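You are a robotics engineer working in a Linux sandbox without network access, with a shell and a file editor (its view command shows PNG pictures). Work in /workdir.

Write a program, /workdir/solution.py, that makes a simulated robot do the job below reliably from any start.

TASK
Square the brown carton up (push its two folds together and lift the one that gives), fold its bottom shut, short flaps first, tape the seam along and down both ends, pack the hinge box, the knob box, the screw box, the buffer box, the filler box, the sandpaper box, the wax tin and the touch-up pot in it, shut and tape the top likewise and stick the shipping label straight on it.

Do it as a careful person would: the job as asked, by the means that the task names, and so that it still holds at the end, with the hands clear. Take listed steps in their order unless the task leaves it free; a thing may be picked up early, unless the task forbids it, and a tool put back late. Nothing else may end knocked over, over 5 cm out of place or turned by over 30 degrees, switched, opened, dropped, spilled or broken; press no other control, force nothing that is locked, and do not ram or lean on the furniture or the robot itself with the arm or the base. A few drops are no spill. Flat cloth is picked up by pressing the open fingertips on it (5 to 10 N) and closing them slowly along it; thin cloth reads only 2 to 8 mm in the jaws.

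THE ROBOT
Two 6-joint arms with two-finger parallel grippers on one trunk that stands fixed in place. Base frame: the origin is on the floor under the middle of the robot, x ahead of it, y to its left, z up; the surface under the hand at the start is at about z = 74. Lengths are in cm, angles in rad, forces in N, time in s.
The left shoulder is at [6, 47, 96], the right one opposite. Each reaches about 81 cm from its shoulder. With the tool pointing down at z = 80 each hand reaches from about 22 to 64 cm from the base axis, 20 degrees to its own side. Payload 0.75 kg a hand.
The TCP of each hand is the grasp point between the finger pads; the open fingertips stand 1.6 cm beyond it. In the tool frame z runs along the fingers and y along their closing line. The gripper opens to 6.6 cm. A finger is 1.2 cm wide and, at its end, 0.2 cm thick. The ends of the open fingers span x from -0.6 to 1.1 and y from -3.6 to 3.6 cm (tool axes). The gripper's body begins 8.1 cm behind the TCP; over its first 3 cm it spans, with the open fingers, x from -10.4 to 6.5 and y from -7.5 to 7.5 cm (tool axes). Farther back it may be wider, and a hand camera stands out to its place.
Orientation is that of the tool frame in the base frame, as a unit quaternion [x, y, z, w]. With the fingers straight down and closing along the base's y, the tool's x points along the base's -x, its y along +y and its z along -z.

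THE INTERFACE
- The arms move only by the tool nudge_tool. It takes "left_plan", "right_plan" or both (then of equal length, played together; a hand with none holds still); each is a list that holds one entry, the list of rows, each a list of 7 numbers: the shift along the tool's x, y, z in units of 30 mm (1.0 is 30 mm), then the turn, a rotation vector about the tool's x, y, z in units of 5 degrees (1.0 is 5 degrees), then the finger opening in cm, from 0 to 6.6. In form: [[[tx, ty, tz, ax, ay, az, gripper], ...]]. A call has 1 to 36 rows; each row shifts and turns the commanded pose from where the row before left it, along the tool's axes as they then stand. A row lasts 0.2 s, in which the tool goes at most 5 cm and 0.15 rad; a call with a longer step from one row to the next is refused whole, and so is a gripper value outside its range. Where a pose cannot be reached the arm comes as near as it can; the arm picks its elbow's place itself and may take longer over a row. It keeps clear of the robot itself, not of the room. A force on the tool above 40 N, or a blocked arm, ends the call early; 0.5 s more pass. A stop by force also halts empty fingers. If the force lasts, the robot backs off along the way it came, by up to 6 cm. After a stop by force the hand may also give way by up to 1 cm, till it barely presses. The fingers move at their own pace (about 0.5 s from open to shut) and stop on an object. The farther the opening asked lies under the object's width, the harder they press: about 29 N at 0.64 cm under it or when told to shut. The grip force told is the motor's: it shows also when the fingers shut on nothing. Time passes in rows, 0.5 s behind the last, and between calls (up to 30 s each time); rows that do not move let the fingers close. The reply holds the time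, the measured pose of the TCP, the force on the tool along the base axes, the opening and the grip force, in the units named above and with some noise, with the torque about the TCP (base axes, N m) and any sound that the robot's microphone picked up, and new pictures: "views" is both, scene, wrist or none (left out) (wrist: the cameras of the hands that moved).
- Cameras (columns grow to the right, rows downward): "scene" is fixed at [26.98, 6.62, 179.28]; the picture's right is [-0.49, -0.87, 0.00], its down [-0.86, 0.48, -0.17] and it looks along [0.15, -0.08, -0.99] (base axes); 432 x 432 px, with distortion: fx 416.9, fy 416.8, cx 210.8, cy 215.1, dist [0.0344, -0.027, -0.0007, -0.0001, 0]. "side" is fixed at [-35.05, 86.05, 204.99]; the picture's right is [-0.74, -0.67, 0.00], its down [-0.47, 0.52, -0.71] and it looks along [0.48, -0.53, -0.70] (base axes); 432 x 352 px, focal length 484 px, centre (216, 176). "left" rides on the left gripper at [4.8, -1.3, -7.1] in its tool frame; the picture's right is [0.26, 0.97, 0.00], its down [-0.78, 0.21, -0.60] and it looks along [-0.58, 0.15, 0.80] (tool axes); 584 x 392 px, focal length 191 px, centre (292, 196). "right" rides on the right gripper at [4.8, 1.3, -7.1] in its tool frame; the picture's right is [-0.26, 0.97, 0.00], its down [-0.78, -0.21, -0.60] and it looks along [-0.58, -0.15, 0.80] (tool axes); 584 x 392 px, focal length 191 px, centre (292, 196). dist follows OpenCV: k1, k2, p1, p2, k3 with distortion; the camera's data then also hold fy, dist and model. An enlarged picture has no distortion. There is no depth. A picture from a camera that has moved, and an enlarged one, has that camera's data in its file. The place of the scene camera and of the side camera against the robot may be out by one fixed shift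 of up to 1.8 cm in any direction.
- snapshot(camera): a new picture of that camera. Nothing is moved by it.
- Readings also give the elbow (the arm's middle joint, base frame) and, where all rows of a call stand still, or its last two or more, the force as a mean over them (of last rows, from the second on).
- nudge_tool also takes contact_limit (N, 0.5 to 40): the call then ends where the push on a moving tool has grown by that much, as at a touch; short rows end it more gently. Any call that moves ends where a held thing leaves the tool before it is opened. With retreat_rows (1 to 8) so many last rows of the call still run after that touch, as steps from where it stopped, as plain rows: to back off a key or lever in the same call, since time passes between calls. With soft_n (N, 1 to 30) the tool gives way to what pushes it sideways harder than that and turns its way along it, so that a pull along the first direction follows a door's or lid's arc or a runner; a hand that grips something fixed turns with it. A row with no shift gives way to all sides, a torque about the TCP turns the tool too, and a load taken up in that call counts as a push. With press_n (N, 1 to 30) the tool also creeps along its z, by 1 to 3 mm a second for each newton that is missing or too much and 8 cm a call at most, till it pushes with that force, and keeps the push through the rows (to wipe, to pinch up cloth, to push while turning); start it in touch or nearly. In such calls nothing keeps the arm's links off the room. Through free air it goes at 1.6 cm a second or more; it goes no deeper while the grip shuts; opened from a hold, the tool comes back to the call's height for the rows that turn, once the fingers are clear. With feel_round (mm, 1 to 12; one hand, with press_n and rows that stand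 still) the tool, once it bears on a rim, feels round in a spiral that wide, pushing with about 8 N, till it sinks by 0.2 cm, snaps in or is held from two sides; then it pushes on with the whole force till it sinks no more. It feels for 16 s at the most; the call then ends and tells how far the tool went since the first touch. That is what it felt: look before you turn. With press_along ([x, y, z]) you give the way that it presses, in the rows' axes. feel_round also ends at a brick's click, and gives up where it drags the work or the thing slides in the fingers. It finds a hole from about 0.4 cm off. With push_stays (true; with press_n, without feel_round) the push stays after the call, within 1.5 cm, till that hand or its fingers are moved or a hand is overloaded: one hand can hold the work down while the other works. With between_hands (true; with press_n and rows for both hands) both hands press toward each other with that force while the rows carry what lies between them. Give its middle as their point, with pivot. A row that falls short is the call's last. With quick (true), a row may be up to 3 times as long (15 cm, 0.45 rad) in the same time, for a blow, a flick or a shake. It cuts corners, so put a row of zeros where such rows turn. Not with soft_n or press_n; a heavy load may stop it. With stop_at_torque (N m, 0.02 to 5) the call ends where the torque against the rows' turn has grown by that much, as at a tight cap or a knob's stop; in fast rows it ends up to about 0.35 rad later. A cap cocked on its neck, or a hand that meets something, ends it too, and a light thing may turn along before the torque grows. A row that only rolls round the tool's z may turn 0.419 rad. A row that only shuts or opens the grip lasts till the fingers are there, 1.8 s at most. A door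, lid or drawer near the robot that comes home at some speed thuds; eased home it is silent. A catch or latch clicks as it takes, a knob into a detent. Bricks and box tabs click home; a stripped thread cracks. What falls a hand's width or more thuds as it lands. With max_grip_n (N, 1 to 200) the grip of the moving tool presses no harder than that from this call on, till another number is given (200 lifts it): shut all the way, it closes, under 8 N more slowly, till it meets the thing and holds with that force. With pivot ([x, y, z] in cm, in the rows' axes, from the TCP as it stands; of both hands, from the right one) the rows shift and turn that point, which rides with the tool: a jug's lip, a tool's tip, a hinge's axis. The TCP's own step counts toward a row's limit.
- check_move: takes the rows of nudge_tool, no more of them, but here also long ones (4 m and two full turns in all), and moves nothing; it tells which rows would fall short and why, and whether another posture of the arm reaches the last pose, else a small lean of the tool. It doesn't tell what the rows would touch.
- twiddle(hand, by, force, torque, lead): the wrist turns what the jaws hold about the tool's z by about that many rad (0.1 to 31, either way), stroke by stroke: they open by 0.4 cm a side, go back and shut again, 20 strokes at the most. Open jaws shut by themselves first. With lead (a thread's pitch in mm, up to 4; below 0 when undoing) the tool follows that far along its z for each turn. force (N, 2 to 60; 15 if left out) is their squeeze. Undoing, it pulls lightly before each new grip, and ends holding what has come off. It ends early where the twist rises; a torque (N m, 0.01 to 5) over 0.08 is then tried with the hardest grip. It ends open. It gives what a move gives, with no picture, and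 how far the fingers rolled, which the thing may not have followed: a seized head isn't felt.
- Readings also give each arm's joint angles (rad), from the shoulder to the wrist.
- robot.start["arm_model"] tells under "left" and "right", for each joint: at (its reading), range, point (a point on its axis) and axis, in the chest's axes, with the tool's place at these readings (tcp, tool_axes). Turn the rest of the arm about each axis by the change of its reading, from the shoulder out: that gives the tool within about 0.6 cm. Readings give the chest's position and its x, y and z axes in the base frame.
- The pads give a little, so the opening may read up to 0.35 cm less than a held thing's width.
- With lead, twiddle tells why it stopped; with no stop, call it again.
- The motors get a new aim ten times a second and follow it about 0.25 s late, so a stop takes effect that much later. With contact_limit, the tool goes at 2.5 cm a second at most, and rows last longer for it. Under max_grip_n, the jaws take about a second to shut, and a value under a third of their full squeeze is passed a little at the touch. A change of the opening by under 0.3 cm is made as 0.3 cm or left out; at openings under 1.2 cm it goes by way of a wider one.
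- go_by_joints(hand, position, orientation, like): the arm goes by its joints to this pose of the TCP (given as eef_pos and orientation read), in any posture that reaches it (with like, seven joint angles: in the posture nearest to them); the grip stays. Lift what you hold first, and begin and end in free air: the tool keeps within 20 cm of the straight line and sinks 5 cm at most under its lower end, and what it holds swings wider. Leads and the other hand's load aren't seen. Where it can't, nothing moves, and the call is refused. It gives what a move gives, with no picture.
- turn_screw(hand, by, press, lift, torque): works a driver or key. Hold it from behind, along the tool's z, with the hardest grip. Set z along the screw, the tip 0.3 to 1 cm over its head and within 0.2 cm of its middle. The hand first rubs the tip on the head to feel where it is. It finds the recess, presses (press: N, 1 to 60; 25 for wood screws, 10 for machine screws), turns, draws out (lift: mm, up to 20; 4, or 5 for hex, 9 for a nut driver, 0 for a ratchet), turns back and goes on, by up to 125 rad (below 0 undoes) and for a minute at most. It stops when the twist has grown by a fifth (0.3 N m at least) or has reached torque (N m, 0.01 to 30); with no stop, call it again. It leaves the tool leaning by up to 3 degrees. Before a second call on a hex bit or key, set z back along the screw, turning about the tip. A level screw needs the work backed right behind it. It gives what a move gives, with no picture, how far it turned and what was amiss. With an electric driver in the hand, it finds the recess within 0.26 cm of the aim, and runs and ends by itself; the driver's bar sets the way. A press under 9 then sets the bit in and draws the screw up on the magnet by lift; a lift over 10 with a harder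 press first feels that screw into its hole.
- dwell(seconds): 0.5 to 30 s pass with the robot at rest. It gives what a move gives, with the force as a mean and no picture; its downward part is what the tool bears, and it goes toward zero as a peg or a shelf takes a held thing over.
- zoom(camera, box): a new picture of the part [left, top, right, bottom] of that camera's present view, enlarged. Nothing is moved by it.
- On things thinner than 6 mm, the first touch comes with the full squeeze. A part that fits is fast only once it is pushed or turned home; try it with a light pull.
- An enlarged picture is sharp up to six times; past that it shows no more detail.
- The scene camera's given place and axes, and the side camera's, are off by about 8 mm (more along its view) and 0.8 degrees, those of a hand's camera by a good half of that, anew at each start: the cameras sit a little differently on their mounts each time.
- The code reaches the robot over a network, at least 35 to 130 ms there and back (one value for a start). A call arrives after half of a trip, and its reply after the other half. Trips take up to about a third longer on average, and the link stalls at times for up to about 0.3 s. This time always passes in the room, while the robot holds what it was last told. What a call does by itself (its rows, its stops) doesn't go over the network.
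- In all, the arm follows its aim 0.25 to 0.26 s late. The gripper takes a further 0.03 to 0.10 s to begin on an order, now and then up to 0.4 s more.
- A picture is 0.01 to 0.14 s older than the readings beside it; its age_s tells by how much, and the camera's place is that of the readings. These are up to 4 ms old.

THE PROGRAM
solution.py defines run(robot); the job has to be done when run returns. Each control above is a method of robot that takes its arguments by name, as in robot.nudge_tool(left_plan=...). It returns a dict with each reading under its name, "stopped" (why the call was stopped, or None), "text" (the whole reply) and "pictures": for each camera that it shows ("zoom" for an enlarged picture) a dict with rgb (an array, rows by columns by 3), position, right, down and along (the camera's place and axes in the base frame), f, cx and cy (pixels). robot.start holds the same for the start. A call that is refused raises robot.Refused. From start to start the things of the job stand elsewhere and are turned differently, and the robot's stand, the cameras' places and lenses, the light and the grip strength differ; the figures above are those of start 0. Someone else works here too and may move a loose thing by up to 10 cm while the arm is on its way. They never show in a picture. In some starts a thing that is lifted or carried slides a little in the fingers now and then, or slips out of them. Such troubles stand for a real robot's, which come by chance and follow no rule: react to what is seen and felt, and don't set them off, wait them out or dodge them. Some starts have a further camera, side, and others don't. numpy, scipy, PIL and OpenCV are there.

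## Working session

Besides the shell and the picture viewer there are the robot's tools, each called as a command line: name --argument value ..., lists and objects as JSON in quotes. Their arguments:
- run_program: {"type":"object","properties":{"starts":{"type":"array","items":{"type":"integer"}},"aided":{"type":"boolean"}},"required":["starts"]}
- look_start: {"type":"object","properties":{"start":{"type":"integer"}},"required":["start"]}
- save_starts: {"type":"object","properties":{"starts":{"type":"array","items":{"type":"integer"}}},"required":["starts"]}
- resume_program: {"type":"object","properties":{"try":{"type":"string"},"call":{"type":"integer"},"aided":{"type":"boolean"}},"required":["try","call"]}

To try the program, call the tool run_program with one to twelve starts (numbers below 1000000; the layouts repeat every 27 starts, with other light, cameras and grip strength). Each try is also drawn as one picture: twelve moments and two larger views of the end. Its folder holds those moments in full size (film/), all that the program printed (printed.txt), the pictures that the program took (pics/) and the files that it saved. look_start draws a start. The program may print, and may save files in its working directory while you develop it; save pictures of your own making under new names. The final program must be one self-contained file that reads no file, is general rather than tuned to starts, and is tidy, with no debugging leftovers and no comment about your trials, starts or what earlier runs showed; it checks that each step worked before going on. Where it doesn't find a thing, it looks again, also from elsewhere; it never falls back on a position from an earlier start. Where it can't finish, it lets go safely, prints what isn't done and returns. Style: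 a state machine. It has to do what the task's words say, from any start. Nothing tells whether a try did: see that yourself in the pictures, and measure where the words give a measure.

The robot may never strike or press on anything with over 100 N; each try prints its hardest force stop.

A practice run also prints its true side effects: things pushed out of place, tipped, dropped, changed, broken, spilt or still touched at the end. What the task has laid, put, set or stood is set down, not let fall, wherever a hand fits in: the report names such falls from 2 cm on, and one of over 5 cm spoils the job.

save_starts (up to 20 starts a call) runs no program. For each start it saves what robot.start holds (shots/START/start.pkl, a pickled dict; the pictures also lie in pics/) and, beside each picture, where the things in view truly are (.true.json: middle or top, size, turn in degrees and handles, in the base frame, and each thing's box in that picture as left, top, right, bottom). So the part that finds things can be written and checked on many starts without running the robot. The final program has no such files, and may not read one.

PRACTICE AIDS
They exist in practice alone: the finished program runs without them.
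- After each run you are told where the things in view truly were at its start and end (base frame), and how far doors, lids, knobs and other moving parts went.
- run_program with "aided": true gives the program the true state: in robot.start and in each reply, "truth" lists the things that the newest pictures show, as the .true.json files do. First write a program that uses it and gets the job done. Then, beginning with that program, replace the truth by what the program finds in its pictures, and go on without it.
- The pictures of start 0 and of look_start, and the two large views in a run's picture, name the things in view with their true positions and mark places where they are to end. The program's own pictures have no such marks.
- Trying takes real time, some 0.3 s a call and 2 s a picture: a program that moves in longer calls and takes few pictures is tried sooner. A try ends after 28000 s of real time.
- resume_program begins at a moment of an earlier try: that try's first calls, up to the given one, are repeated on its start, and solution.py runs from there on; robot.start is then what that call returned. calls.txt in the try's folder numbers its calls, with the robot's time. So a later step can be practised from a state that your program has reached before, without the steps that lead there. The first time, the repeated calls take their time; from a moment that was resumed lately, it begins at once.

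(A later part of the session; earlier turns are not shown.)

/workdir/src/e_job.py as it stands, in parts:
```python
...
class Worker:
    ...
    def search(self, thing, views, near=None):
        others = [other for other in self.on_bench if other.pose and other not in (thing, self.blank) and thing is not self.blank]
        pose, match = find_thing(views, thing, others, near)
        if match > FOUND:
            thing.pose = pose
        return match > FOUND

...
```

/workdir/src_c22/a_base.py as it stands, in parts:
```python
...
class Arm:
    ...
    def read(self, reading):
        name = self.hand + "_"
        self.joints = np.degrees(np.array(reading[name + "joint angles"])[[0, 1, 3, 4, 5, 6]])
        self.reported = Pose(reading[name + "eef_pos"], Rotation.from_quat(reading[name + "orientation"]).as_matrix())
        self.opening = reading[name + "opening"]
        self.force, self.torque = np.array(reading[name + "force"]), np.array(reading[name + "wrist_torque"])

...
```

View /workdir/v/a.png

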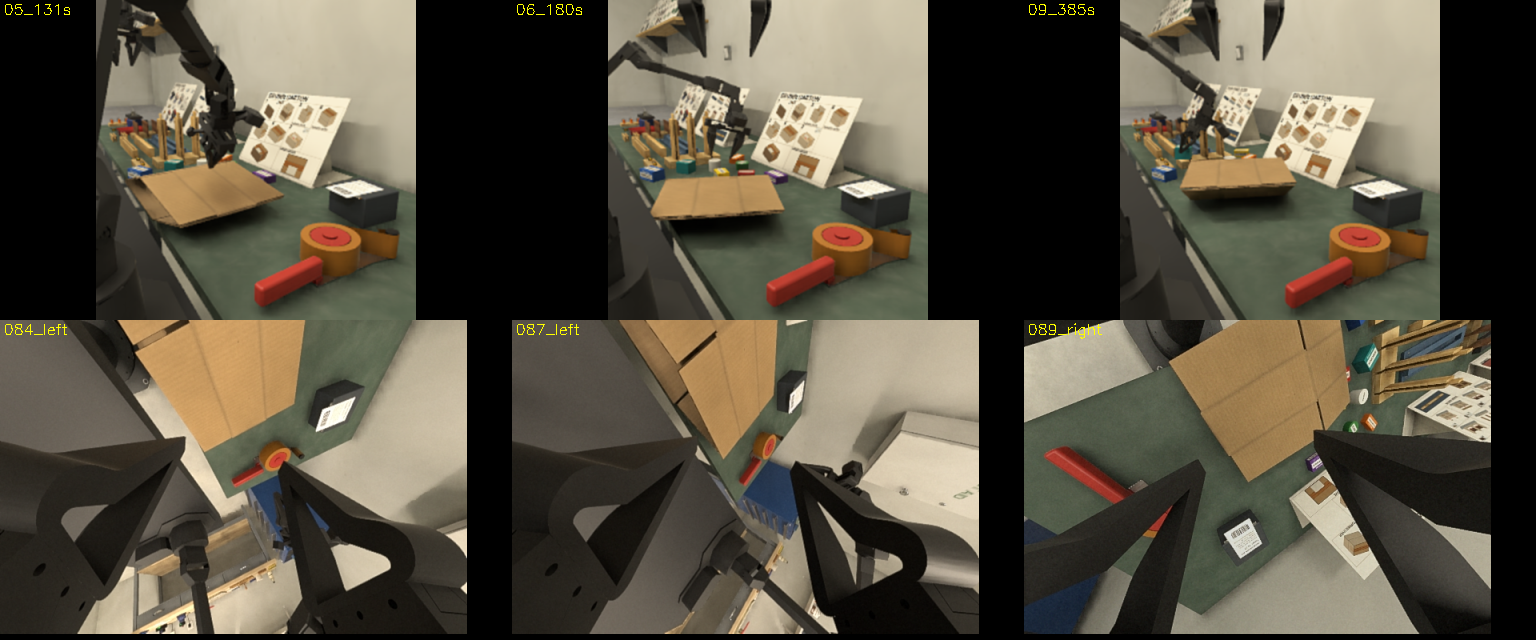

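```bash
cd /workdir; python3 - <<'E'
import glob,re
out=[]
for f in sorted(glob.glob('runs/09[0-8]_*/log.txt')):
    L=open(f).read().split('\n')
    for i,l in enumerate(L):
        if 'BEARS' in l and 'bend' in L[i-1] and ' l [' in L[i-1]:
            st=[x for x in L[:i] if x.startswith('STATE')][-1].split()[1]
            pl=[x for x in L[:i] if 'plan_squaring' in x][-1]
            nx=[x for x in L[i:i+22] if 'CARTON' in x]
            w=re.search(r'wall \[([\d.]+)',nx[0])[1] if nx else '-1'
            r=L[i-1].split(' r ')[1]; lf=re.search(r'F\[.*?\]',L[i-1])[0]
            last=[x for x in L[i:i+9] if 'bend' in x and ' r [' in x]
            out.append((float(w),f[5:17],st,pl.split('shift')[1][:42],'L'+lf,r[:55],'|',re.sub(r'.* r \[.*?\] ','',last[0])[:34] if last else ''))
for o in sorted(out):
    if o[0]>=0: print(*o)
E
```

```text
2.0 095_start179 open_up  0 x 0 stop (27, 40, 0) lead (27, 0) 1.3s LF[5 -6 -5] [33.1 -25.1 90.3] e[0.1 -0.3 -0. ] F[-5 -3 0] g0.0 | e[0. 0.3 0. ] F[0 1 2] g0.0
5.2 098_start332 square  18 x 0 stop (27, 40, 0) lead (-25, 0) 1.3 LF[-3 6 4] [38.9 -22. 89.1] e[-0.1 0.1 0.2] F[6 6 0] g0.0 | e[0. 0.2 -0. ] F[1 0 3] g0.0
6.0 090_start80/ square  3 x 0 stop (14, 20, 0) lead (45, 0) 1.6s LF[3 3 -6] [45.4 -17.2 88.8] e[1.7 -1.7 1. ] F[6 -14 11] g6.6 | e[0.2 0.3 0.9] F[-6 -8 6] g6.6
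9.1 090_start80/ square  3 x 2 stop (14, 20, 0) lead (38, 0) 1.8s LF[4 2 -7] [46.8 -17.7 88.9] e[1.3 -1.5 0.8] F[4 -12 10] g6.6 | e[-0.1 -0.3 -0.1] F[-7 -8 0] g6.6
24.5 090_start60/ square  3 x 0 stop (27, 40, 0) lead (45, 0) 1.4s LF[-18 32 9] [48.2 -21.4 89.3] e[2.1 -2.7 1.5] F[-7 -33 18] g6.6 | 
24.6 090_start60/ square  0 x 0 stop (27, 40, 0) lead (45, 0) 1.3s LF[8 11 -5] [46.3 -22.6 88.9] e[2.6 -3.7 1. ] F[-7 -32 14] g6.6 | 
24.7 090_start69/ square  0 x 0 stop (27, 40, 0) lead (45, 0) 1.4s LF[9 14 -2] [45.8 -23.4 88.9] e[2.6 -3.9 1.1] F[-7 -33 15] g6.6 | 
24.8 090_start69/ square  3 x 0 stop (27, 40, 0) lead (45, 0) 1.6s LF[-6 28 6] [47.6 -21.1 89.2] e[2.5 -3.8 1.4] F[-6 -35 18] g6.6 | 
24.9 091_start86/ open_up  0 x 0 stop (27, 27, 0) lead (20, 0) 1.1s LF[4 -2 -6] [33.5 -24.2 91.2] e[0.3 -0. 0.9] F[-8 -7 12] g0.0 | e[-0.2 0.3 -0. ] F[-5 1 1] g0.0
24.9 097_start305 open_up  12 x 0 stop (27, 40, 0) lead (27, 0) 1.4s LF[-3 14 2] [36.6 -21.3 91.2] e[0.4 -0.2 0.8] F[5 -1 5] g0.0 | e[0.2 -0.1 0.1] F[-6 -5 0] g0.0
25.2 091_start66/ open_up  12 x 0 stop (27, 40, 0) lead (20, 0) 1.3s LF[-5 13 3] [38.4 -21.5 91.3] e[0. -0.2 0.9] F[5 -2 7] g0.0 | e[-0.5 0.3 -0.2] F[-3 0 2] g0.0
25.3 090_start83/ open_up  6 x 0 stop (27, 40, 0) lead (27, 0) 1.1s LF[-5 16 2] [39. -21.3 91.3] e[0.5 -0.3 0.9] F[-6 -10 9] g0.0 | e[-0.1 0.5 -0.1] F[1 1 2] g0.0
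25.3 091_start83/ open_up  6 x -2.5 stop (27, 40, 0) lead (27, 0) 1. LF[-5 17 2] [39.5 -21.8 91.3] e[0.4 -0.4 1. ] F[-5 -9 13] g0.0 | e[-0.1 0.3 0. ] F[1 2 2] g0.0
25.4 090_start78/ open_up  6 x -2.5 stop (27, 40, 0) lead (20, 0) 1. LF[-6 19 3] [36. -19.8 91.3] e[0.6 -0.2 0.9] F[-6 -14 18] g0.0 | e[0. 0.4 -0.2] F[1 0 3] g0.0
25.4 091_start78/ open_up  6 x 0 stop (27, 40, 0) lead (20, 0) 4.9s LF[-6 15 2] [38.7 -19.7 91.3] e[0.6 -0.2 1. ] F[-7 -12 11] g0.0 | e[-0.1 0.3 -0.1] F[1 0 3] g0.0
25.4 098_start332 open_up  9 x 0 stop (27, 40, 0) lead (20, 0) 1.6s LF[-5 12 3] [36.7 -20. 91.1] e[0.2 -0.1 0.7] F[-4 -6 7] g0.0 | e[-0. -0. 0.2] F[-4 -4 1] g0.0
25.5 098_start348 open_up  9 x 0 stop (27, 40, 0) lead (20, 0) 1.4s LF[-4 14 2] [38.5 -22.2 91.3] e[0.3 -0.2 0.9] F[-3 -8 7] g0.0 | e[0.2 0. 0.3] F[-4 -4 0] g0.0
25.6 091_start62/ open_up  9 x 0 stop (27, 40, 0) lead (20, 0) 1.5s LF[-6 15 2] [36.5 -19.8 91.2] e[0.3 -0.2 0.9] F[-5 -9 6] g0.0 | e[-0.2 0.6 -0.1] F[1 1 3] g0.0
25.8 090_start86/ open_up  0 x 0 stop (27, 40, 0) lead (27, 0) 1.0s LF[4 1 -7] [34.6 -21.3 91.2] e[0.5 -0.2 0.9] F[-5 -8 12] g0.0 | e[-0.2 0.2 -0.1] F[-4 1 2] g0.0
25.9 090_start66/ square  0 x -2.5 stop (14, 20, 0) lead (31, 0) 1. LF[3 5 -3] [38.3 -20.6 89.3] e[1.2 -1.2 0.9] F[-1 -20 12] g6.6 | e[0.1 0. 0.5] F[-4 -7 1] g6.6
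25.9 090_start66/ square  15 x 0 stop (14, 20, 0) lead (45, 0) 1.6s LF[-11 27 6] [41.2 -19.8 88.1] e[0.8 -0.8 0.3] F[1 -11 10] g6.6 | e[1. -0.9 0.5] F[5 -14 12] g6.6
26.0 090_start66/ open_up  18 x 2 stop (27, 40, 0) lead (20, 0) 1.0s LF[-5 14 3] [43. -21.5 91.3] e[0.3 -0.4 1. ] F[7 -3 6] g0.0 | e[-0.3 0.2 -0. ] F[-7 -1 -1] g0.0
26.0 092_start128 open_up  9 x 0 stop (27, 40, 0) lead (20, 0) 1.2s LF[-6 18 3] [40.3 -21.5 91.1] e[0.2 -0.2 0.8] F[-5 -9 9] g0.0 | e[-0.1 0. 0.1] F[-5 -5 0] g0.0
26.1 090_start60/ open_up  12 x 0 stop (27, 40, 0) lead (27, 0) 1.7s LF[-6 10 2] [44.1 -21.6 91.3] e[0.3 -0.1 1. ] F[7 0 5] g0.0 | e[-0.2 0.3 -0.1] F[2 1 2] g0.0
26.1 090_start66/ square  9 x 0 stop (14, 20, 0) lead (45, 0) 1.7s LF[-6 14 7] [41.9 -18.9 88.4] e[1.2 -1. 0.6] F[2 -4 4] g6.6 | e[1.6 -0.8 0.6] F[-4 -6 1] g6.6
26.1 091_start69/ open_up  12 x 0 stop (27, 40, 0) lead (27, 0) 1.4s LF[-6 10 2] [43.4 -22.3 91.2] e[0.2 -0.3 0.9] F[5 -2 6] g0.0 | e[-0.4 0.4 -0. ] F[2 1 2] g0.0
26.2 097_start317 open_up  9 x 0 stop (27, 40, 0) lead (20, 0) 1.5s LF[-7 18 3] [40.6 -21.6 91.2] e[0.3 -0.2 0.9] F[-6 -9 8] g0.0 | e[0.1 -0. 0.1] F[-6 -6 1] g0.0
26.4 091_start60/ open_up  12 x 0 stop (27, 40, 0) lead (27, 0) 1.4s LF[-6 12 2] [43.8 -21.5 91.2] e[0.3 -0. 0.9] F[3 -1 6] g0.0 | e[-0.1 0.7 -0.3] F[1 0 1] g0.0
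26.4 091_start75/ open_up  0 x 0 stop (27, 40, 0) lead (27, 0) 1.2s LF[5 3 -7] [38.5 -20.1 91.3] e[0.3 -0.3 1. ] F[-7 -11 11] g0.0 | e[-0.2 0.4 -0.1] F[0 1 2] g0.0
26.5 090_start69/ open_up  12 x 0 stop (27, 40, 0) lead (27, 0) 1.3s LF[-5 13 2] [43.4 -22.3 91.2] e[0.2 -0.3 1. ] F[5 -2 6] g0.0 | e[-0.3 0.4 0.1] F[0 0 2] g0.0
26.5 091_start86/ square  6 x 0 stop (27, 27, 0) lead (-25, 0) 1.3s LF[4 10 -5] [34.3 -30.8 89.6] e[0.8 -1.3 0.8] F[-7 -20 12] g0.0 | e[0.2 -0. 0.3] F[-3 -7 2] g0.0
27.0 090_start75/ open_up  0 x 0 stop (27, 40, 0) lead (27, 0) 1.1s LF[6 4 -6] [38.7 -19.9 91.3] e[0.5 -0.1 0.9] F[-10 -11 12] g0.0 | e[-0.1 0.4 -0.1] F[1 0 2] g0.0
28.6 095_start170 open_up  9 x 0 stop (27, 40, 0) lead (20, 0) 1.7s LF[-5 14 2] [36.1 -19.2 91.2] e[0.3 -0.1 0.8] F[-3 -7 7] g0.0 | e[0.1 -0. 0. ] F[-4 -5 1] g0.0
29.4 098_start332 open_up  9 x 2 stop (27, 27, 0) lead (27, 0) 1.3s LF[-5 19 2] [35.8 -19.8 90.8] e[0.2 -0.2 0.6] F[-10 -14 10] g0.0 | e[-0.3 0.1 0.1] F[-5 -8 2] g0.0
30.3 091_start65/ open_up  15 x 0 stop (27, 40, 0) lead (20, 0) 1.5s LF[-4 14 2] [36.4 -21.4 91.2] e[0.2 0.3 0.9] F[4 -1 12] g0.0 | e[-0.1 0.4 -0. ] F[2 0 2] g0.0
31.1 090_start70/ open_up  15 x 0 stop (27, 40, 0) lead (27, 0) 1.2s LF[-5 12 3] [38.4 -19.8 91.3] e[0.2 -0.1 1. ] F[4 -1 10] g0.0 | e[-0.1 0.6 -0.1] F[1 0 2] g0.0
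31.9 090_start80/ open_up  15 x 0 stop (27, 40, 0) lead (27, 0) 1.4s LF[-4 14 3] [37.9 -19.9 91.5] e[0.2 -0.1 1.2] F[4 -2 10] g0.0 | e[-0.5 0.5 -0.2] F[0 1 3] g0.0
31.9 091_start71/ open_up  0 x 0 stop (27, 40, 0) lead (27, 0) 1.3s LF[6 6 -6] [33.5 -24.7 91.4] e[0.5 -0.2 1.1] F[-9 -13 16] g0.0 | e[-0.3 0.2 0. ] F[-1 1 1] g0.0
32.1 090_start71/ open_up  0 x 0 stop (27, 40, 0) lead (27, 0) 1.6s LF[7 5 -7] [33.4 -25. 91.4] e[0.4 -0.2 1. ] F[-8 -10 16] g0.0 | e[-0.2 0.3 -0.1] F[-1 0 2] g0.0
32.1 091_start70/ open_up  15 x 0 stop (27, 40, 0) lead (27, 0) 1.4s LF[-5 14 2] [38.9 -19.7 91.4] e[0.3 0.1 1.1] F[4 -1 10] g0.0 | e[-0. 0.7 -0.2] F[2 1 2] g0.0
32.3 090_start65/ open_up  12 x 0 stop (27, 40, 0) lead (20, 0) 1.4s LF[-5 12 3] [36.5 -18.9 91.2] e[0.2 -0.1 0.9] F[3 -1 5] g0.0 | e[0.2 0.4 0.1] F[1 1 3] g0.0
32.5 091_start80/ open_up  15 x 0 stop (27, 40, 0) lead (27, 0) 1.4s LF[-4 17 2] [38.7 -20.1 91.4] e[0.3 -0.3 1.1] F[2 -4 10] g0.0 | e[-0.2 0.4 -0. ] F[0 1 2] g0.0
32.7 098_start331 open_up  12 x 0 stop (27, 40, 0) lead (27, 0) 1.4s LF[-5 10 2] [45.1 -21.3 91.4] e[0.5 -0.3 1.1] F[6 -1 3] g0.0 | e[0.1 0. 0.2] F[-6 -5 1] g0.0
34.3 093_start142 open_up  12 x 0 stop (27, 40, 0) lead (27, 0) 1.1s LF[-5 12 3] [44.7 -21.1 91.2] e[0.4 -0.3 0.9] F[7 -3 2] g0.0 | e[0.1 0.1 0.2] F[-4 -5 1] g0.0
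36.5 090_start80/ open_up  21 x 2 stop (27, 40, 0) lead (27, 0) 1.0s LF[-7 12 6] [49. -13.9 90.1] e[0.5 -1.2 -0.1] F[10 -2 -1] g0.0 | e[-0. -0.1 -0. ] F[-10 0 0] g0.0
73.6 098_start331 square  15 x 0 stop (14, 20, 0) lead (-25, 0) 1.1 LF[-9 20 2] [45.4 -22.8 89.7] e[0.9 -1.2 0.8] F[-4 -16 7] g0.0 | e[-0.2 0.2 0.1] F[-6 -11 2] g0.0
73.6 098_start331 square  6 x 0 stop (14, 20, 0) lead (-25, 0) 0.8s LF[-10 19 7] [46.1 -23.4 89.3] e[1.1 -1.6 0.4] F[-1 -16 3] g0.0 | e[1.1 -1.6 0.9] F[5 -6 19] g0.0
84.8 092_start117 open_up  9 x 0 stop (27, 40, 0) lead (27, 0) 0.9s LF[-4 13 4] [40.2 -19.6 91.2] e[0.4 -0.3 0.9] F[-5 -9 4] g0.0 | e[0. 0.4 0.7] F[-4 -5 5] g0.0
85.2 093_start148 open_up  0 x 0 stop (27, 40, 0) lead (27, 0) 1.1s LF[6 -2 -6] [38.8 -25.1 91.2] e[0.4 -0.4 0.9] F[-5 -8 10] g0.0 | e[0.6 -0.1 0.8] F[-5 -7 7] g0.0
85.3 092_start108 open_up  0 x 0 stop (27, 40, 0) lead (27, 0) 1.0s LF[6 1 -7] [38.9 -25.3 91.2] e[0.6 -0.3 0.9] F[-7 -8 12] g0.0 | e[0.6 -0.1 0.8] F[-4 -6 4] g0.0
85.3 092_start112 open_up  0 x 0 stop (27, 40, 0) lead (27, 0) 1.0s LF[6 2 -6] [38. -21.8 91.3] e[0.6 -0.2 0.9] F[-6 -8 10] g0.0 | e[0.6 -0. 0.7] F[-4 -7 6] g0.0
85.3 098_start350 open_up  15 x 0 stop (27, 40, 0) lead (27, 0) 1.6s LF[-5 13 3] [38.4 -20.5 91.3] e[0.2 -0.2 1. ] F[2 -2 9] g0.0 | e[0.3 0.2 0.7] F[-4 -7 5] g0.0
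85.4 092_start119 open_up  12 x 0 stop (27, 40, 0) lead (20, 0) 1.3s LF[-4 14 3] [36.4 -18.8 91.3] e[0.2 0. 1. ] F[4 -1 7] g0.0 | e[0.1 0.3 0.7] F[-5 -8 5] g0.0
85.4 092_start126 open_up  6 x 0 stop (27, 40, 0) lead (27, 0) 1.0s LF[-5 14 3] [42.5 -21.8 91.1] e[0.6 -0.6 0.8] F[-8 -11 10] g0.0 | e[0.7 -0.1 0.7] F[-6 -8 9] g0.0
85.4 093_start135 open_up  0 x 0 stop (27, 40, 0) lead (27, 0) 1.1s LF[7 1 -6] [39. -25. 91.3] e[0.5 -0.2 1. ] F[-8 -8 13] g0.0 | e[0.7 -0.1 0.9] F[-5 -8 9] g0.0
85.4 095_start178 open_up  15 x 0 stop (27, 40, 0) lead (27, 0) 1.6s LF[-4 13 3] [38.8 -19.9 91.3] e[0.3 -0.1 1. ] F[4 -1 9] g0.0 | e[0.6 0.1 0.9] F[-5 -8 8] g0.0
85.4 098_start327 open_up  6 x 0 stop (27, 40, 0) lead (27, 0) 1.4s LF[-6 14 2] [38. -20.1 91.2] e[0.5 -0.4 0.9] F[-6 -12 9] g0.0 | e[0.5 0.3 0.7] F[-4 -6 4] g0.0
85.5 093_start145 open_up  0 x 0 stop (27, 40, 0) lead (27, 0) 1.2s LF[7 1 -8] [39. -19.9 91.1] e[0.4 -0.1 0.8] F[-6 -8 12] g0.0 | e[0.5 -0.1 0.7] F[-4 -9 7] g0.0
85.5 097_start298 open_up  6 x 0 stop (27, 40, 0) lead (27, 0) 1.4s LF[-5 14 2] [38.7 -20.7 91.1] e[0.3 -0.3 0.8] F[-7 -9 10] g0.0 | e[0.3 0.3 0.7] F[-5 -6 6] g0.0
85.6 092_start114 open_up  12 x 0 stop (27, 40, 0) lead (27, 0) 1.1s LF[-6 10 2] [44.1 -21.1 91.3] e[0.3 0. 1.1] F[4 0 5] g0.0 | e[0.4 0. 0.9] F[-6 -8 8] g0.0
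85.6 093_start144 open_up  9 x 0 stop (27, 40, 0) lead (27, 0) 1.4s LF[-5 16 3] [40.2 -20.1 91.1] e[0.5 -0.4 0.8] F[-4 -8 10] g0.0 | e[0.6 -0.1 0.7] F[-4 -8 6] g0.0
85.7 095_start176 open_up  0 x 0 stop (27, 40, 0) lead (27, 0) 1.2s LF[8 -2 -7] [38.8 -24.4 91.2] e[0.3 -0.2 0.9] F[-6 -8 11] g0.0 | e[0.5 -0.1 0.8] F[-4 -8 6] g0.0
85.7 095_start177 open_up  12 x 0 stop (27, 40, 0) lead (27, 0) 2.1s LF[-6 12 1] [43.7 -22.2 91.2] e[0.4 -0.3 1. ] F[5 -2 6] g0.0 | e[0.5 -0. 0.9] F[-5 -6 7] g0.0
85.7 098_start343 open_up  9 x 0 stop (27, 40, 0) lead (27, 0) 1.2s LF[-4 13 3] [38.8 -21.8 91.3] e[0.5 -0.4 0.9] F[-7 -10 5] g0.0 | e[0.5 0.2 0.8] F[-4 -8 8] g0.0
85.9 092_start133 open_up  18 x -2.5 stop (27, 40, 0) lead (27, 0) 1 LF[-4 13 3] [37.6 -21.2 91.1] e[0.3 -0.3 0.8] F[7 -1 7] g0.0 | e[0.3 0.3 0.8] F[-4 -5 5] g0.0
85.9 095_start165 open_up  6 x 0 stop (27, 40, 0) lead (27, 0) 3.7s LF[-5 14 3] [38.2 -19.8 91.3] e[0.6 -0.4 0.9] F[-4 -8 11] g0.0 | e[0.4 0.2 0.7] F[-4 -6 6] g0.0
85.9 095_start174 open_up  12 x 0 stop (27, 40, 0) lead (27, 0) 1.5s LF[-4 14 2] [38. -21.8 91.3] e[0.6 -0.2 0.9] F[5 -3 6] g0.0 | e[0.5 0. 0.7] F[-3 -8 7] g0.0
85.9 095_start179 open_up  0 x 0 stop (27, 40, 0) lead (27, 0) 1.2s LF[4 4 -6] [34.3 -25.8 91.3] e[0.7 -0.4 0.9] F[-6 -10 14] g0.0 | e[0.7 -0. 0.8] F[-5 -7 9] g0.0
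86.0 097_start318 open_up  0 x 0 stop (27, 40, 0) lead (27, 0) 1.3s LF[5 4 -6] [39. -20. 91.2] e[0.5 -0.2 0.9] F[-10 -10 14] g0.0 | e[0.6 -0. 0.8] F[-5 -10 8] g0.0
86.1 095_start163 open_up  6 x 0 stop (27, 40, 0) lead (27, 0) 1.4s LF[-5 15 3] [39.2 -20.7 91.2] e[0.5 -0.3 0.9] F[-7 -10 10] g0.0 | e[0.5 -0.1 0.8] F[-4 -7 7] g0.0
86.1 097_start300 open_up  6 x 0 stop (27, 40, 0) lead (27, 0) 1.5s LF[-6 16 2] [38.3 -19.9 91.2] e[0.6 -0.3 0.9] F[-6 -10 9] g0.0 | e[0.3 0.2 0.7] F[-4 -7 6] g0.0
86.1 097_start303 open_up  12 x 0 stop (27, 40, 0) lead (27, 0) 1.5s LF[-6 11 3] [43.6 -21.3 91.2] e[0.2 -0. 1. ] F[4 0 4] g0.0 | e[0.4 -0. 0.9] F[-7 -7 7] g0.0
86.2 097_start307 open_up  0 x 0 stop (27, 40, 0) lead (27, 0) 1.2s LF[5 -2 -7] [38.7 -19.4 91.2] e[0.5 0.2 0.9] F[-6 -6 10] g0.0 | e[0.5 0. 0.7] F[-3 -7 6] g0.0
86.2 098_start338 open_up  0 x 0 stop (27, 40, 0) lead (27, 0) 1.1s LF[6 0 -6] [38.5 -24.7 91.1] e[0.5 -0.3 0.8] F[-6 -8 11] g0.0 | e[0.6 -0.1 0.7] F[-5 -4 4] g0.0
86.3 093_start141 open_up  12 x 0 stop (27, 40, 0) lead (27, 0) 1.3s LF[-7 12 2] [43.9 -21.4 91.2] e[0.3 -0.1 1. ] F[5 -1 6] g0.0 | e[0.3 0.1 0.9] F[-5 -6 7] g0.0
86.3 095_start173 open_up  18 x 0 stop (27, 40, 0) lead (20, 0) 2.4s LF[-4 17 4] [33.1 -22.1 91.3] e[0.3 -0.1 1. ] F[4 -3 11] g0.0 | e[0.3 -0. 0.8] F[-4 -7 7] g0.0
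86.4 092_start110 open_up  6 x 0 stop (27, 40, 0) lead (27, 0) 1.0s LF[-6 14 2] [38.8 -21.7 91.1] e[0.4 -0.4 0.8] F[-8 -9 11] g0.0 | e[0.2 0.1 0.8] F[-5 -4 5] g0.0
86.4 093_start155 open_up  9 x 0 stop (27, 40, 0) lead (20, 0) 1.4s LF[-6 13 2] [44.4 -21.7 91.4] e[0.3 -0.3 1.2] F[-8 -8 3] g0.0 | e[0.5 -0. 1.1] F[-8 -9 8] g0.0
86.4 095_start164 open_up  6 x 0 stop (27, 40, 0) lead (27, 0) 1.5s LF[-8 19 14] [38.6 -19.6 91.2] e[0.3 -0.3 0.9] F[-8 -10 12] g0.0 | e[0.2 0. 0.7] F[-5 -7 6] g0.0
86.4 095_start167 open_up  0 x 0 stop (27, 27, 0) lead (20, 0) 1.1s LF[5 -1 -6] [33.6 -24.2 91.3] e[0.4 -0.1 1. ] F[-4 -8 15] g0.0 | e[0.6 -0.1 0.8] F[-3 -8 9] g0.0
86.5 093_start139 open_up  3 x 0 stop (27, 40, 0) lead (27, 0) 1.2s LF[-5 18 3] [38. -24.9 91.3] e[0.6 -0.5 1. ] F[-8 -13 15] g0.0 | e[0.7 -0.2 0.9] F[-4 -9 11] g0.0
86.5 098_start339 open_up  12 x 0 stop (27, 40, 0) lead (27, 0) 1.4s LF[-6 13 1] [43.7 -22.1 91.3] e[0.4 -0.3 1.1] F[2 -3 5] g0.0 | e[0.5 0.3 0.9] F[-5 -6 6] g0.0
86.6 097_start305 square  6 x 0 stop (27, 40, 0) lead (-25, 0) 1.3s LF[-3 9 1] [36.8 -22.1 88.9] e[0.4 -0.5 0. ] F[-5 -10 2] g0.0 | e[0.5 -0.4 0.5] F[3 2 18] g0.0
86.6 097_start311 open_up  0 x 0 stop (27, 40, 0) lead (27, 0) 1.2s LF[6 2 -7] [38.4 -24.6 91.3] e[0.3 -0.2 1. ] F[-9 -8 13] g0.0 | e[0.5 -0.1 1. ] F[-5 -9 11] g0.0
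86.6 097_start312 open_up  12 x 0 stop (27, 40, 0) lead (27, 0) 1.4s LF[-6 11 1] [43.5 -22. 91.3] e[0.2 -0.3 1.1] F[4 0 6] g0.0 | e[0.5 -0.1 0.9] F[-5 -7 7] g0.0
86.6 098_start346 open_up  6 x 0 stop (27, 40, 0) lead (27, 0) 1.3s LF[-5 13 2] [39.2 -20.2 91.3] e[0.5 -0.3 1.1] F[-6 -8 10] g0.0 | e[0.6 0. 0.8] F[-4 -8 6] g0.0
86.7 092_start121 open_up  0 x 0 stop (27, 40, 0) lead (27, 0) 1.0s LF[6 2 -6] [39.6 -24.9 91.2] e[0.7 -0.4 0.9] F[-9 -8 10] g0.0 | e[0.8 -0.2 0.8] F[-4 -7 8] g0.0
86.7 093_start150 open_up  12 x 0 stop (27, 40, 0) lead (27, 0) 1.3s LF[-5 11 1] [43.9 -22. 91.3] e[0.4 -0.2 1.1] F[5 1 7] g0.0 | e[0.5 0. 0.9] F[-6 -7 8] g0.0
86.7 097_start321 open_up  6 x 0 stop (27, 40, 0) lead (20, 0) 1.3s LF[-5 17 3] [38.7 -19.6 91.3] e[0.7 -0.3 1. ] F[-6 -12 14] g0.0 | e[0.4 0.1 0.9] F[-4 -7 8] g0.0
86.7 097_start323 open_up  15 x 0 stop (27, 40, 0) lead (27, 0) 1.5s LF[-5 12 3] [38.5 -20.3 91.3] e[0.2 -0.3 1. ] F[5 -1 8] g0.0 | e[0.4 0.3 0.9] F[-5 -4 4] g0.0
86.7 098_start340 open_up  15 x 0 stop (27, 40, 0) lead (27, 0) 4.3s LF[-5 13 3] [38.3 -20.3 91.4] e[0.3 -0.2 1.1] F[3 -1 9] g0.0 | e[0.5 -0.2 0.9] F[-5 -8 7] g0.0
86.8 093_start153 open_up  6 x 0 stop (27, 40, 0) lead (27, 0) 1.0s LF[-6 18 2] [39.5 -21.8 91.2] e[0.6 -0.6 0.9] F[-7 -14 13] g0.0 | e[0.8 -0.2 0.8] F[-4 -9 9] g0.0
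86.8 095_start188 open_up  15 x 0 stop (27, 40, 0) lead (27, 0) 1.5s LF[-5 14 2] [39. -20.4 91.4] e[0.1 -0.3 1.1] F[5 -3 8] g0.0 | e[0.2 0.3 0.8] F[-4 -4 4] g0.0
86.9 092_start123 open_up  12 x 0 stop (27, 40, 0) lead (27, 0) 1.3s LF[-6 13 3] [43.8 -22.1 91.3] e[0.3 -0.3 1. ] F[5 -1 6] g0.0 | e[0.4 -0. 0.8] F[-5 -7 8] g0.0
87.1 091_start66/ square  0 x 0 stop (27, 40, 0) lead (-25, 0) 1.4s LF[5 -1 -6] [37.9 -22.9 89.3] e[0.3 -0.6 0.5] F[-4 -11 0] g0.0 | e[0.4 -0.4 1. ] F[1 -3 18] g0.0
87.6 093_start161 open_up  15 x 0 stop (27, 40, 0) lead (27, 0) 1.3s LF[-4 16 3] [38.2 -20.3 91.3] e[0.3 -0.2 1. ] F[3 -5 11] g0.0 | e[0.3 0.1 0.9] F[-4 -7 7] g0.0
87.6 098_start335 open_up  15 x 0 stop (27, 40, 0) lead (20, 0) 1.6s LF[-4 15 1] [37.1 -21.7 91.3] e[0.3 0. 1. ] F[4 -2 10] g0.0 | e[0.8 -0. 0.9] F[-5 -8 9] g0.0
87.9 098_start330 open_up  12 x 0 stop (27, 40, 0) lead (27, 0) 1.5s LF[-6 12 2] [43.2 -21. 91.3] e[0.2 -0.1 1.1] F[5 0 7] g0.0 | e[0.4 0.1 1. ] F[-6 -7 7] g0.0
88.4 093_start142 square  12 x 0 stop (14, 20, 0) lead (-25, 0) 1.2 LF[-8 18 1] [45.6 -22.9 89.7] e[1.1 -1.4 0.8] F[-2 -16 5] g0.0 | e[0. 0.1 0.2] F[-6 -10 2] g0.0
88.8 091_start75/ square  0 x 0 stop (27, 40, 0) lead (-25, 0) 1.3s LF[7 0 -7] [38.2 -21.1 89.2] e[0.4 -0.4 0.4] F[-5 -11 1] g0.0 | e[0.5 -0.2 0.8] F[5 2 20] g0.0
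89.8 095_start170 square  6 x 0 stop (27, 40, 0) lead (-25, 0) 1.5s LF[-3 9 3] [35.7 -21.6 89. ] e[0.3 -0.3 0.2] F[-6 -10 0] g0.0 | e[0.4 -0.1 0.6] F[2 2 18] g0.0
90.3 091_start62/ square  0 x 0 stop (27, 40, 0) lead (-25, 0) 1.3s LF[4 -2 -4] [35.9 -21.2 89.1] e[0.2 -0.3 0.2] F[-6 -9 0] g0.0 | e[0.3 -0.1 0.6] F[2 2 17] g0.0
90.7 091_start80/ square  0 x 0 stop (27, 40, 0) lead (-25, 0) 1.3s LF[6 0 -6] [37.1 -21.9 89.2] e[0.4 -0.3 0.3] F[-5 -10 2] g0.0 | e[0.4 -0.1 0.7] F[3 0 16] g0.0
90.8 092_start128 square  9 x 0 stop (27, 40, 0) lead (-25, 0) 1.0s LF[-7 11 1] [39.1 -25.1 89.1] e[0.3 -0.3 0.3] F[-7 -10 1] g0.0 | e[0.4 -0.1 0.6] F[5 2 18] g0.0
91.4 091_start60/ square  0 x -2.5 stop (27, 40, 0) lead (-25, 0) 1 LF[7 0 -6] [41.2 -23.2 89.5] e[0.4 -0.4 0.7] F[-7 -11 4] g0.0 | e[0.1 0.3 0.7] F[-9 -11 0] g0.0
91.6 097_start308 open_up  12 x 0 stop (27, 40, 0) lead (20, 0) 1.4s LF[-4 18 2] [36.9 -19. 91.3] e[0.3 -0.3 1. ] F[3 -4 10] g0.0 | e[0.2 0.2 0.6] F[-5 -7 4] g0.0
91.8 091_start69/ square  0 x -2.5 stop (27, 40, 0) lead (-25, 0) 1 LF[7 1 -6] [40.8 -23.6 89.6] e[0.4 -0.5 0.7] F[-6 -11 4] g0.0 | e[0.2 0.1 0.7] F[-7 -12 3] g0.0
91.8 091_start70/ square  0 x 0 stop (27, 40, 0) lead (-25, 0) 1.4s LF[6 3 -5] [38.7 -21.7 89.7] e[0.5 -0.6 0.9] F[-7 -12 5] g0.0 | e[0.1 0.2 0.6] F[-8 -13 1] g0.0
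91.8 093_start158 open_up  12 x -2.5 stop (27, 40, 0) lead (27, 0) 1 LF[-4 15 2] [33.1 -20.9 91.3] e[0.8 -0.2 0.9] F[5 -4 6] g0.0 | e[0.4 0.5 0.8] F[-4 -9 9] g0.0
91.9 098_start348 square  6 x 0 stop (27, 40, 0) lead (-25, 0) 1.4s LF[-4 17 3] [38.4 -23.6 89.9] e[0.7 -0.8 1.1] F[-5 -15 11] g0.0 | e[0.2 0.1 0.5] F[-6 -11 2] g0.0
92.0 091_start65/ square  0 x 0 stop (27, 40, 0) lead (-25, 0) 1.4s LF[6 3 -7] [36.4 -23.8 89.6] e[0.5 -0.6 0.8] F[-7 -13 3] g0.0 | e[0.1 0.2 0.6] F[-6 -10 1] g0.0
92.0 091_start78/ square  3 x 0 stop (27, 40, 0) lead (-25, 0) 1.6s LF[-3 10 3] [38.2 -23.9 89.4] e[0.5 -0.3 0.6] F[-5 -10 3] g0.0 | e[0.4 0.2 0.9] F[-6 -10 5] g0.0
92.1 091_start71/ square  0 x 0 stop (27, 40, 0) lead (-25, 0) 1.2s LF[5 -2 -6] [32.9 -26.3 89.1] e[0.3 -0.4 0.2] F[-5 -9 1] g0.0 | e[0.4 -0.2 0.6] F[0 0 14] g0.0
92.2 091_start83/ square  0 x 0 stop (27, 40, 0) lead (-25, 0) 1.3s LF[8 -1 -7] [41.3 -23.3 89.3] e[0.4 -0.5 0.4] F[-6 -10 1] g0.0 | e[0.5 -0.2 0.8] F[3 0 15] g0.0
92.2 097_start317 square  15 x 0 stop (27, 40, 0) lead (-25, 0) 1.2 LF[-5 10 2] [40.7 -22.5 89.2] e[0.6 -0.3 0.4] F[-4 -7 8] g0.0 | e[0.6 -0.2 0.9] F[4 1 20] g0.0
112.9 092_start131 open_up  12 x -2.5 stop (27, 40, 0) lead (27, 0) 0 LF[-3 14 1] [31.5 -21.5 91.3] e[0.4 0.1 0.9] F[3 -2 8] g0.0 | e[0.5 0.2 0.6] F[-4 -5 4] g0.0
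```

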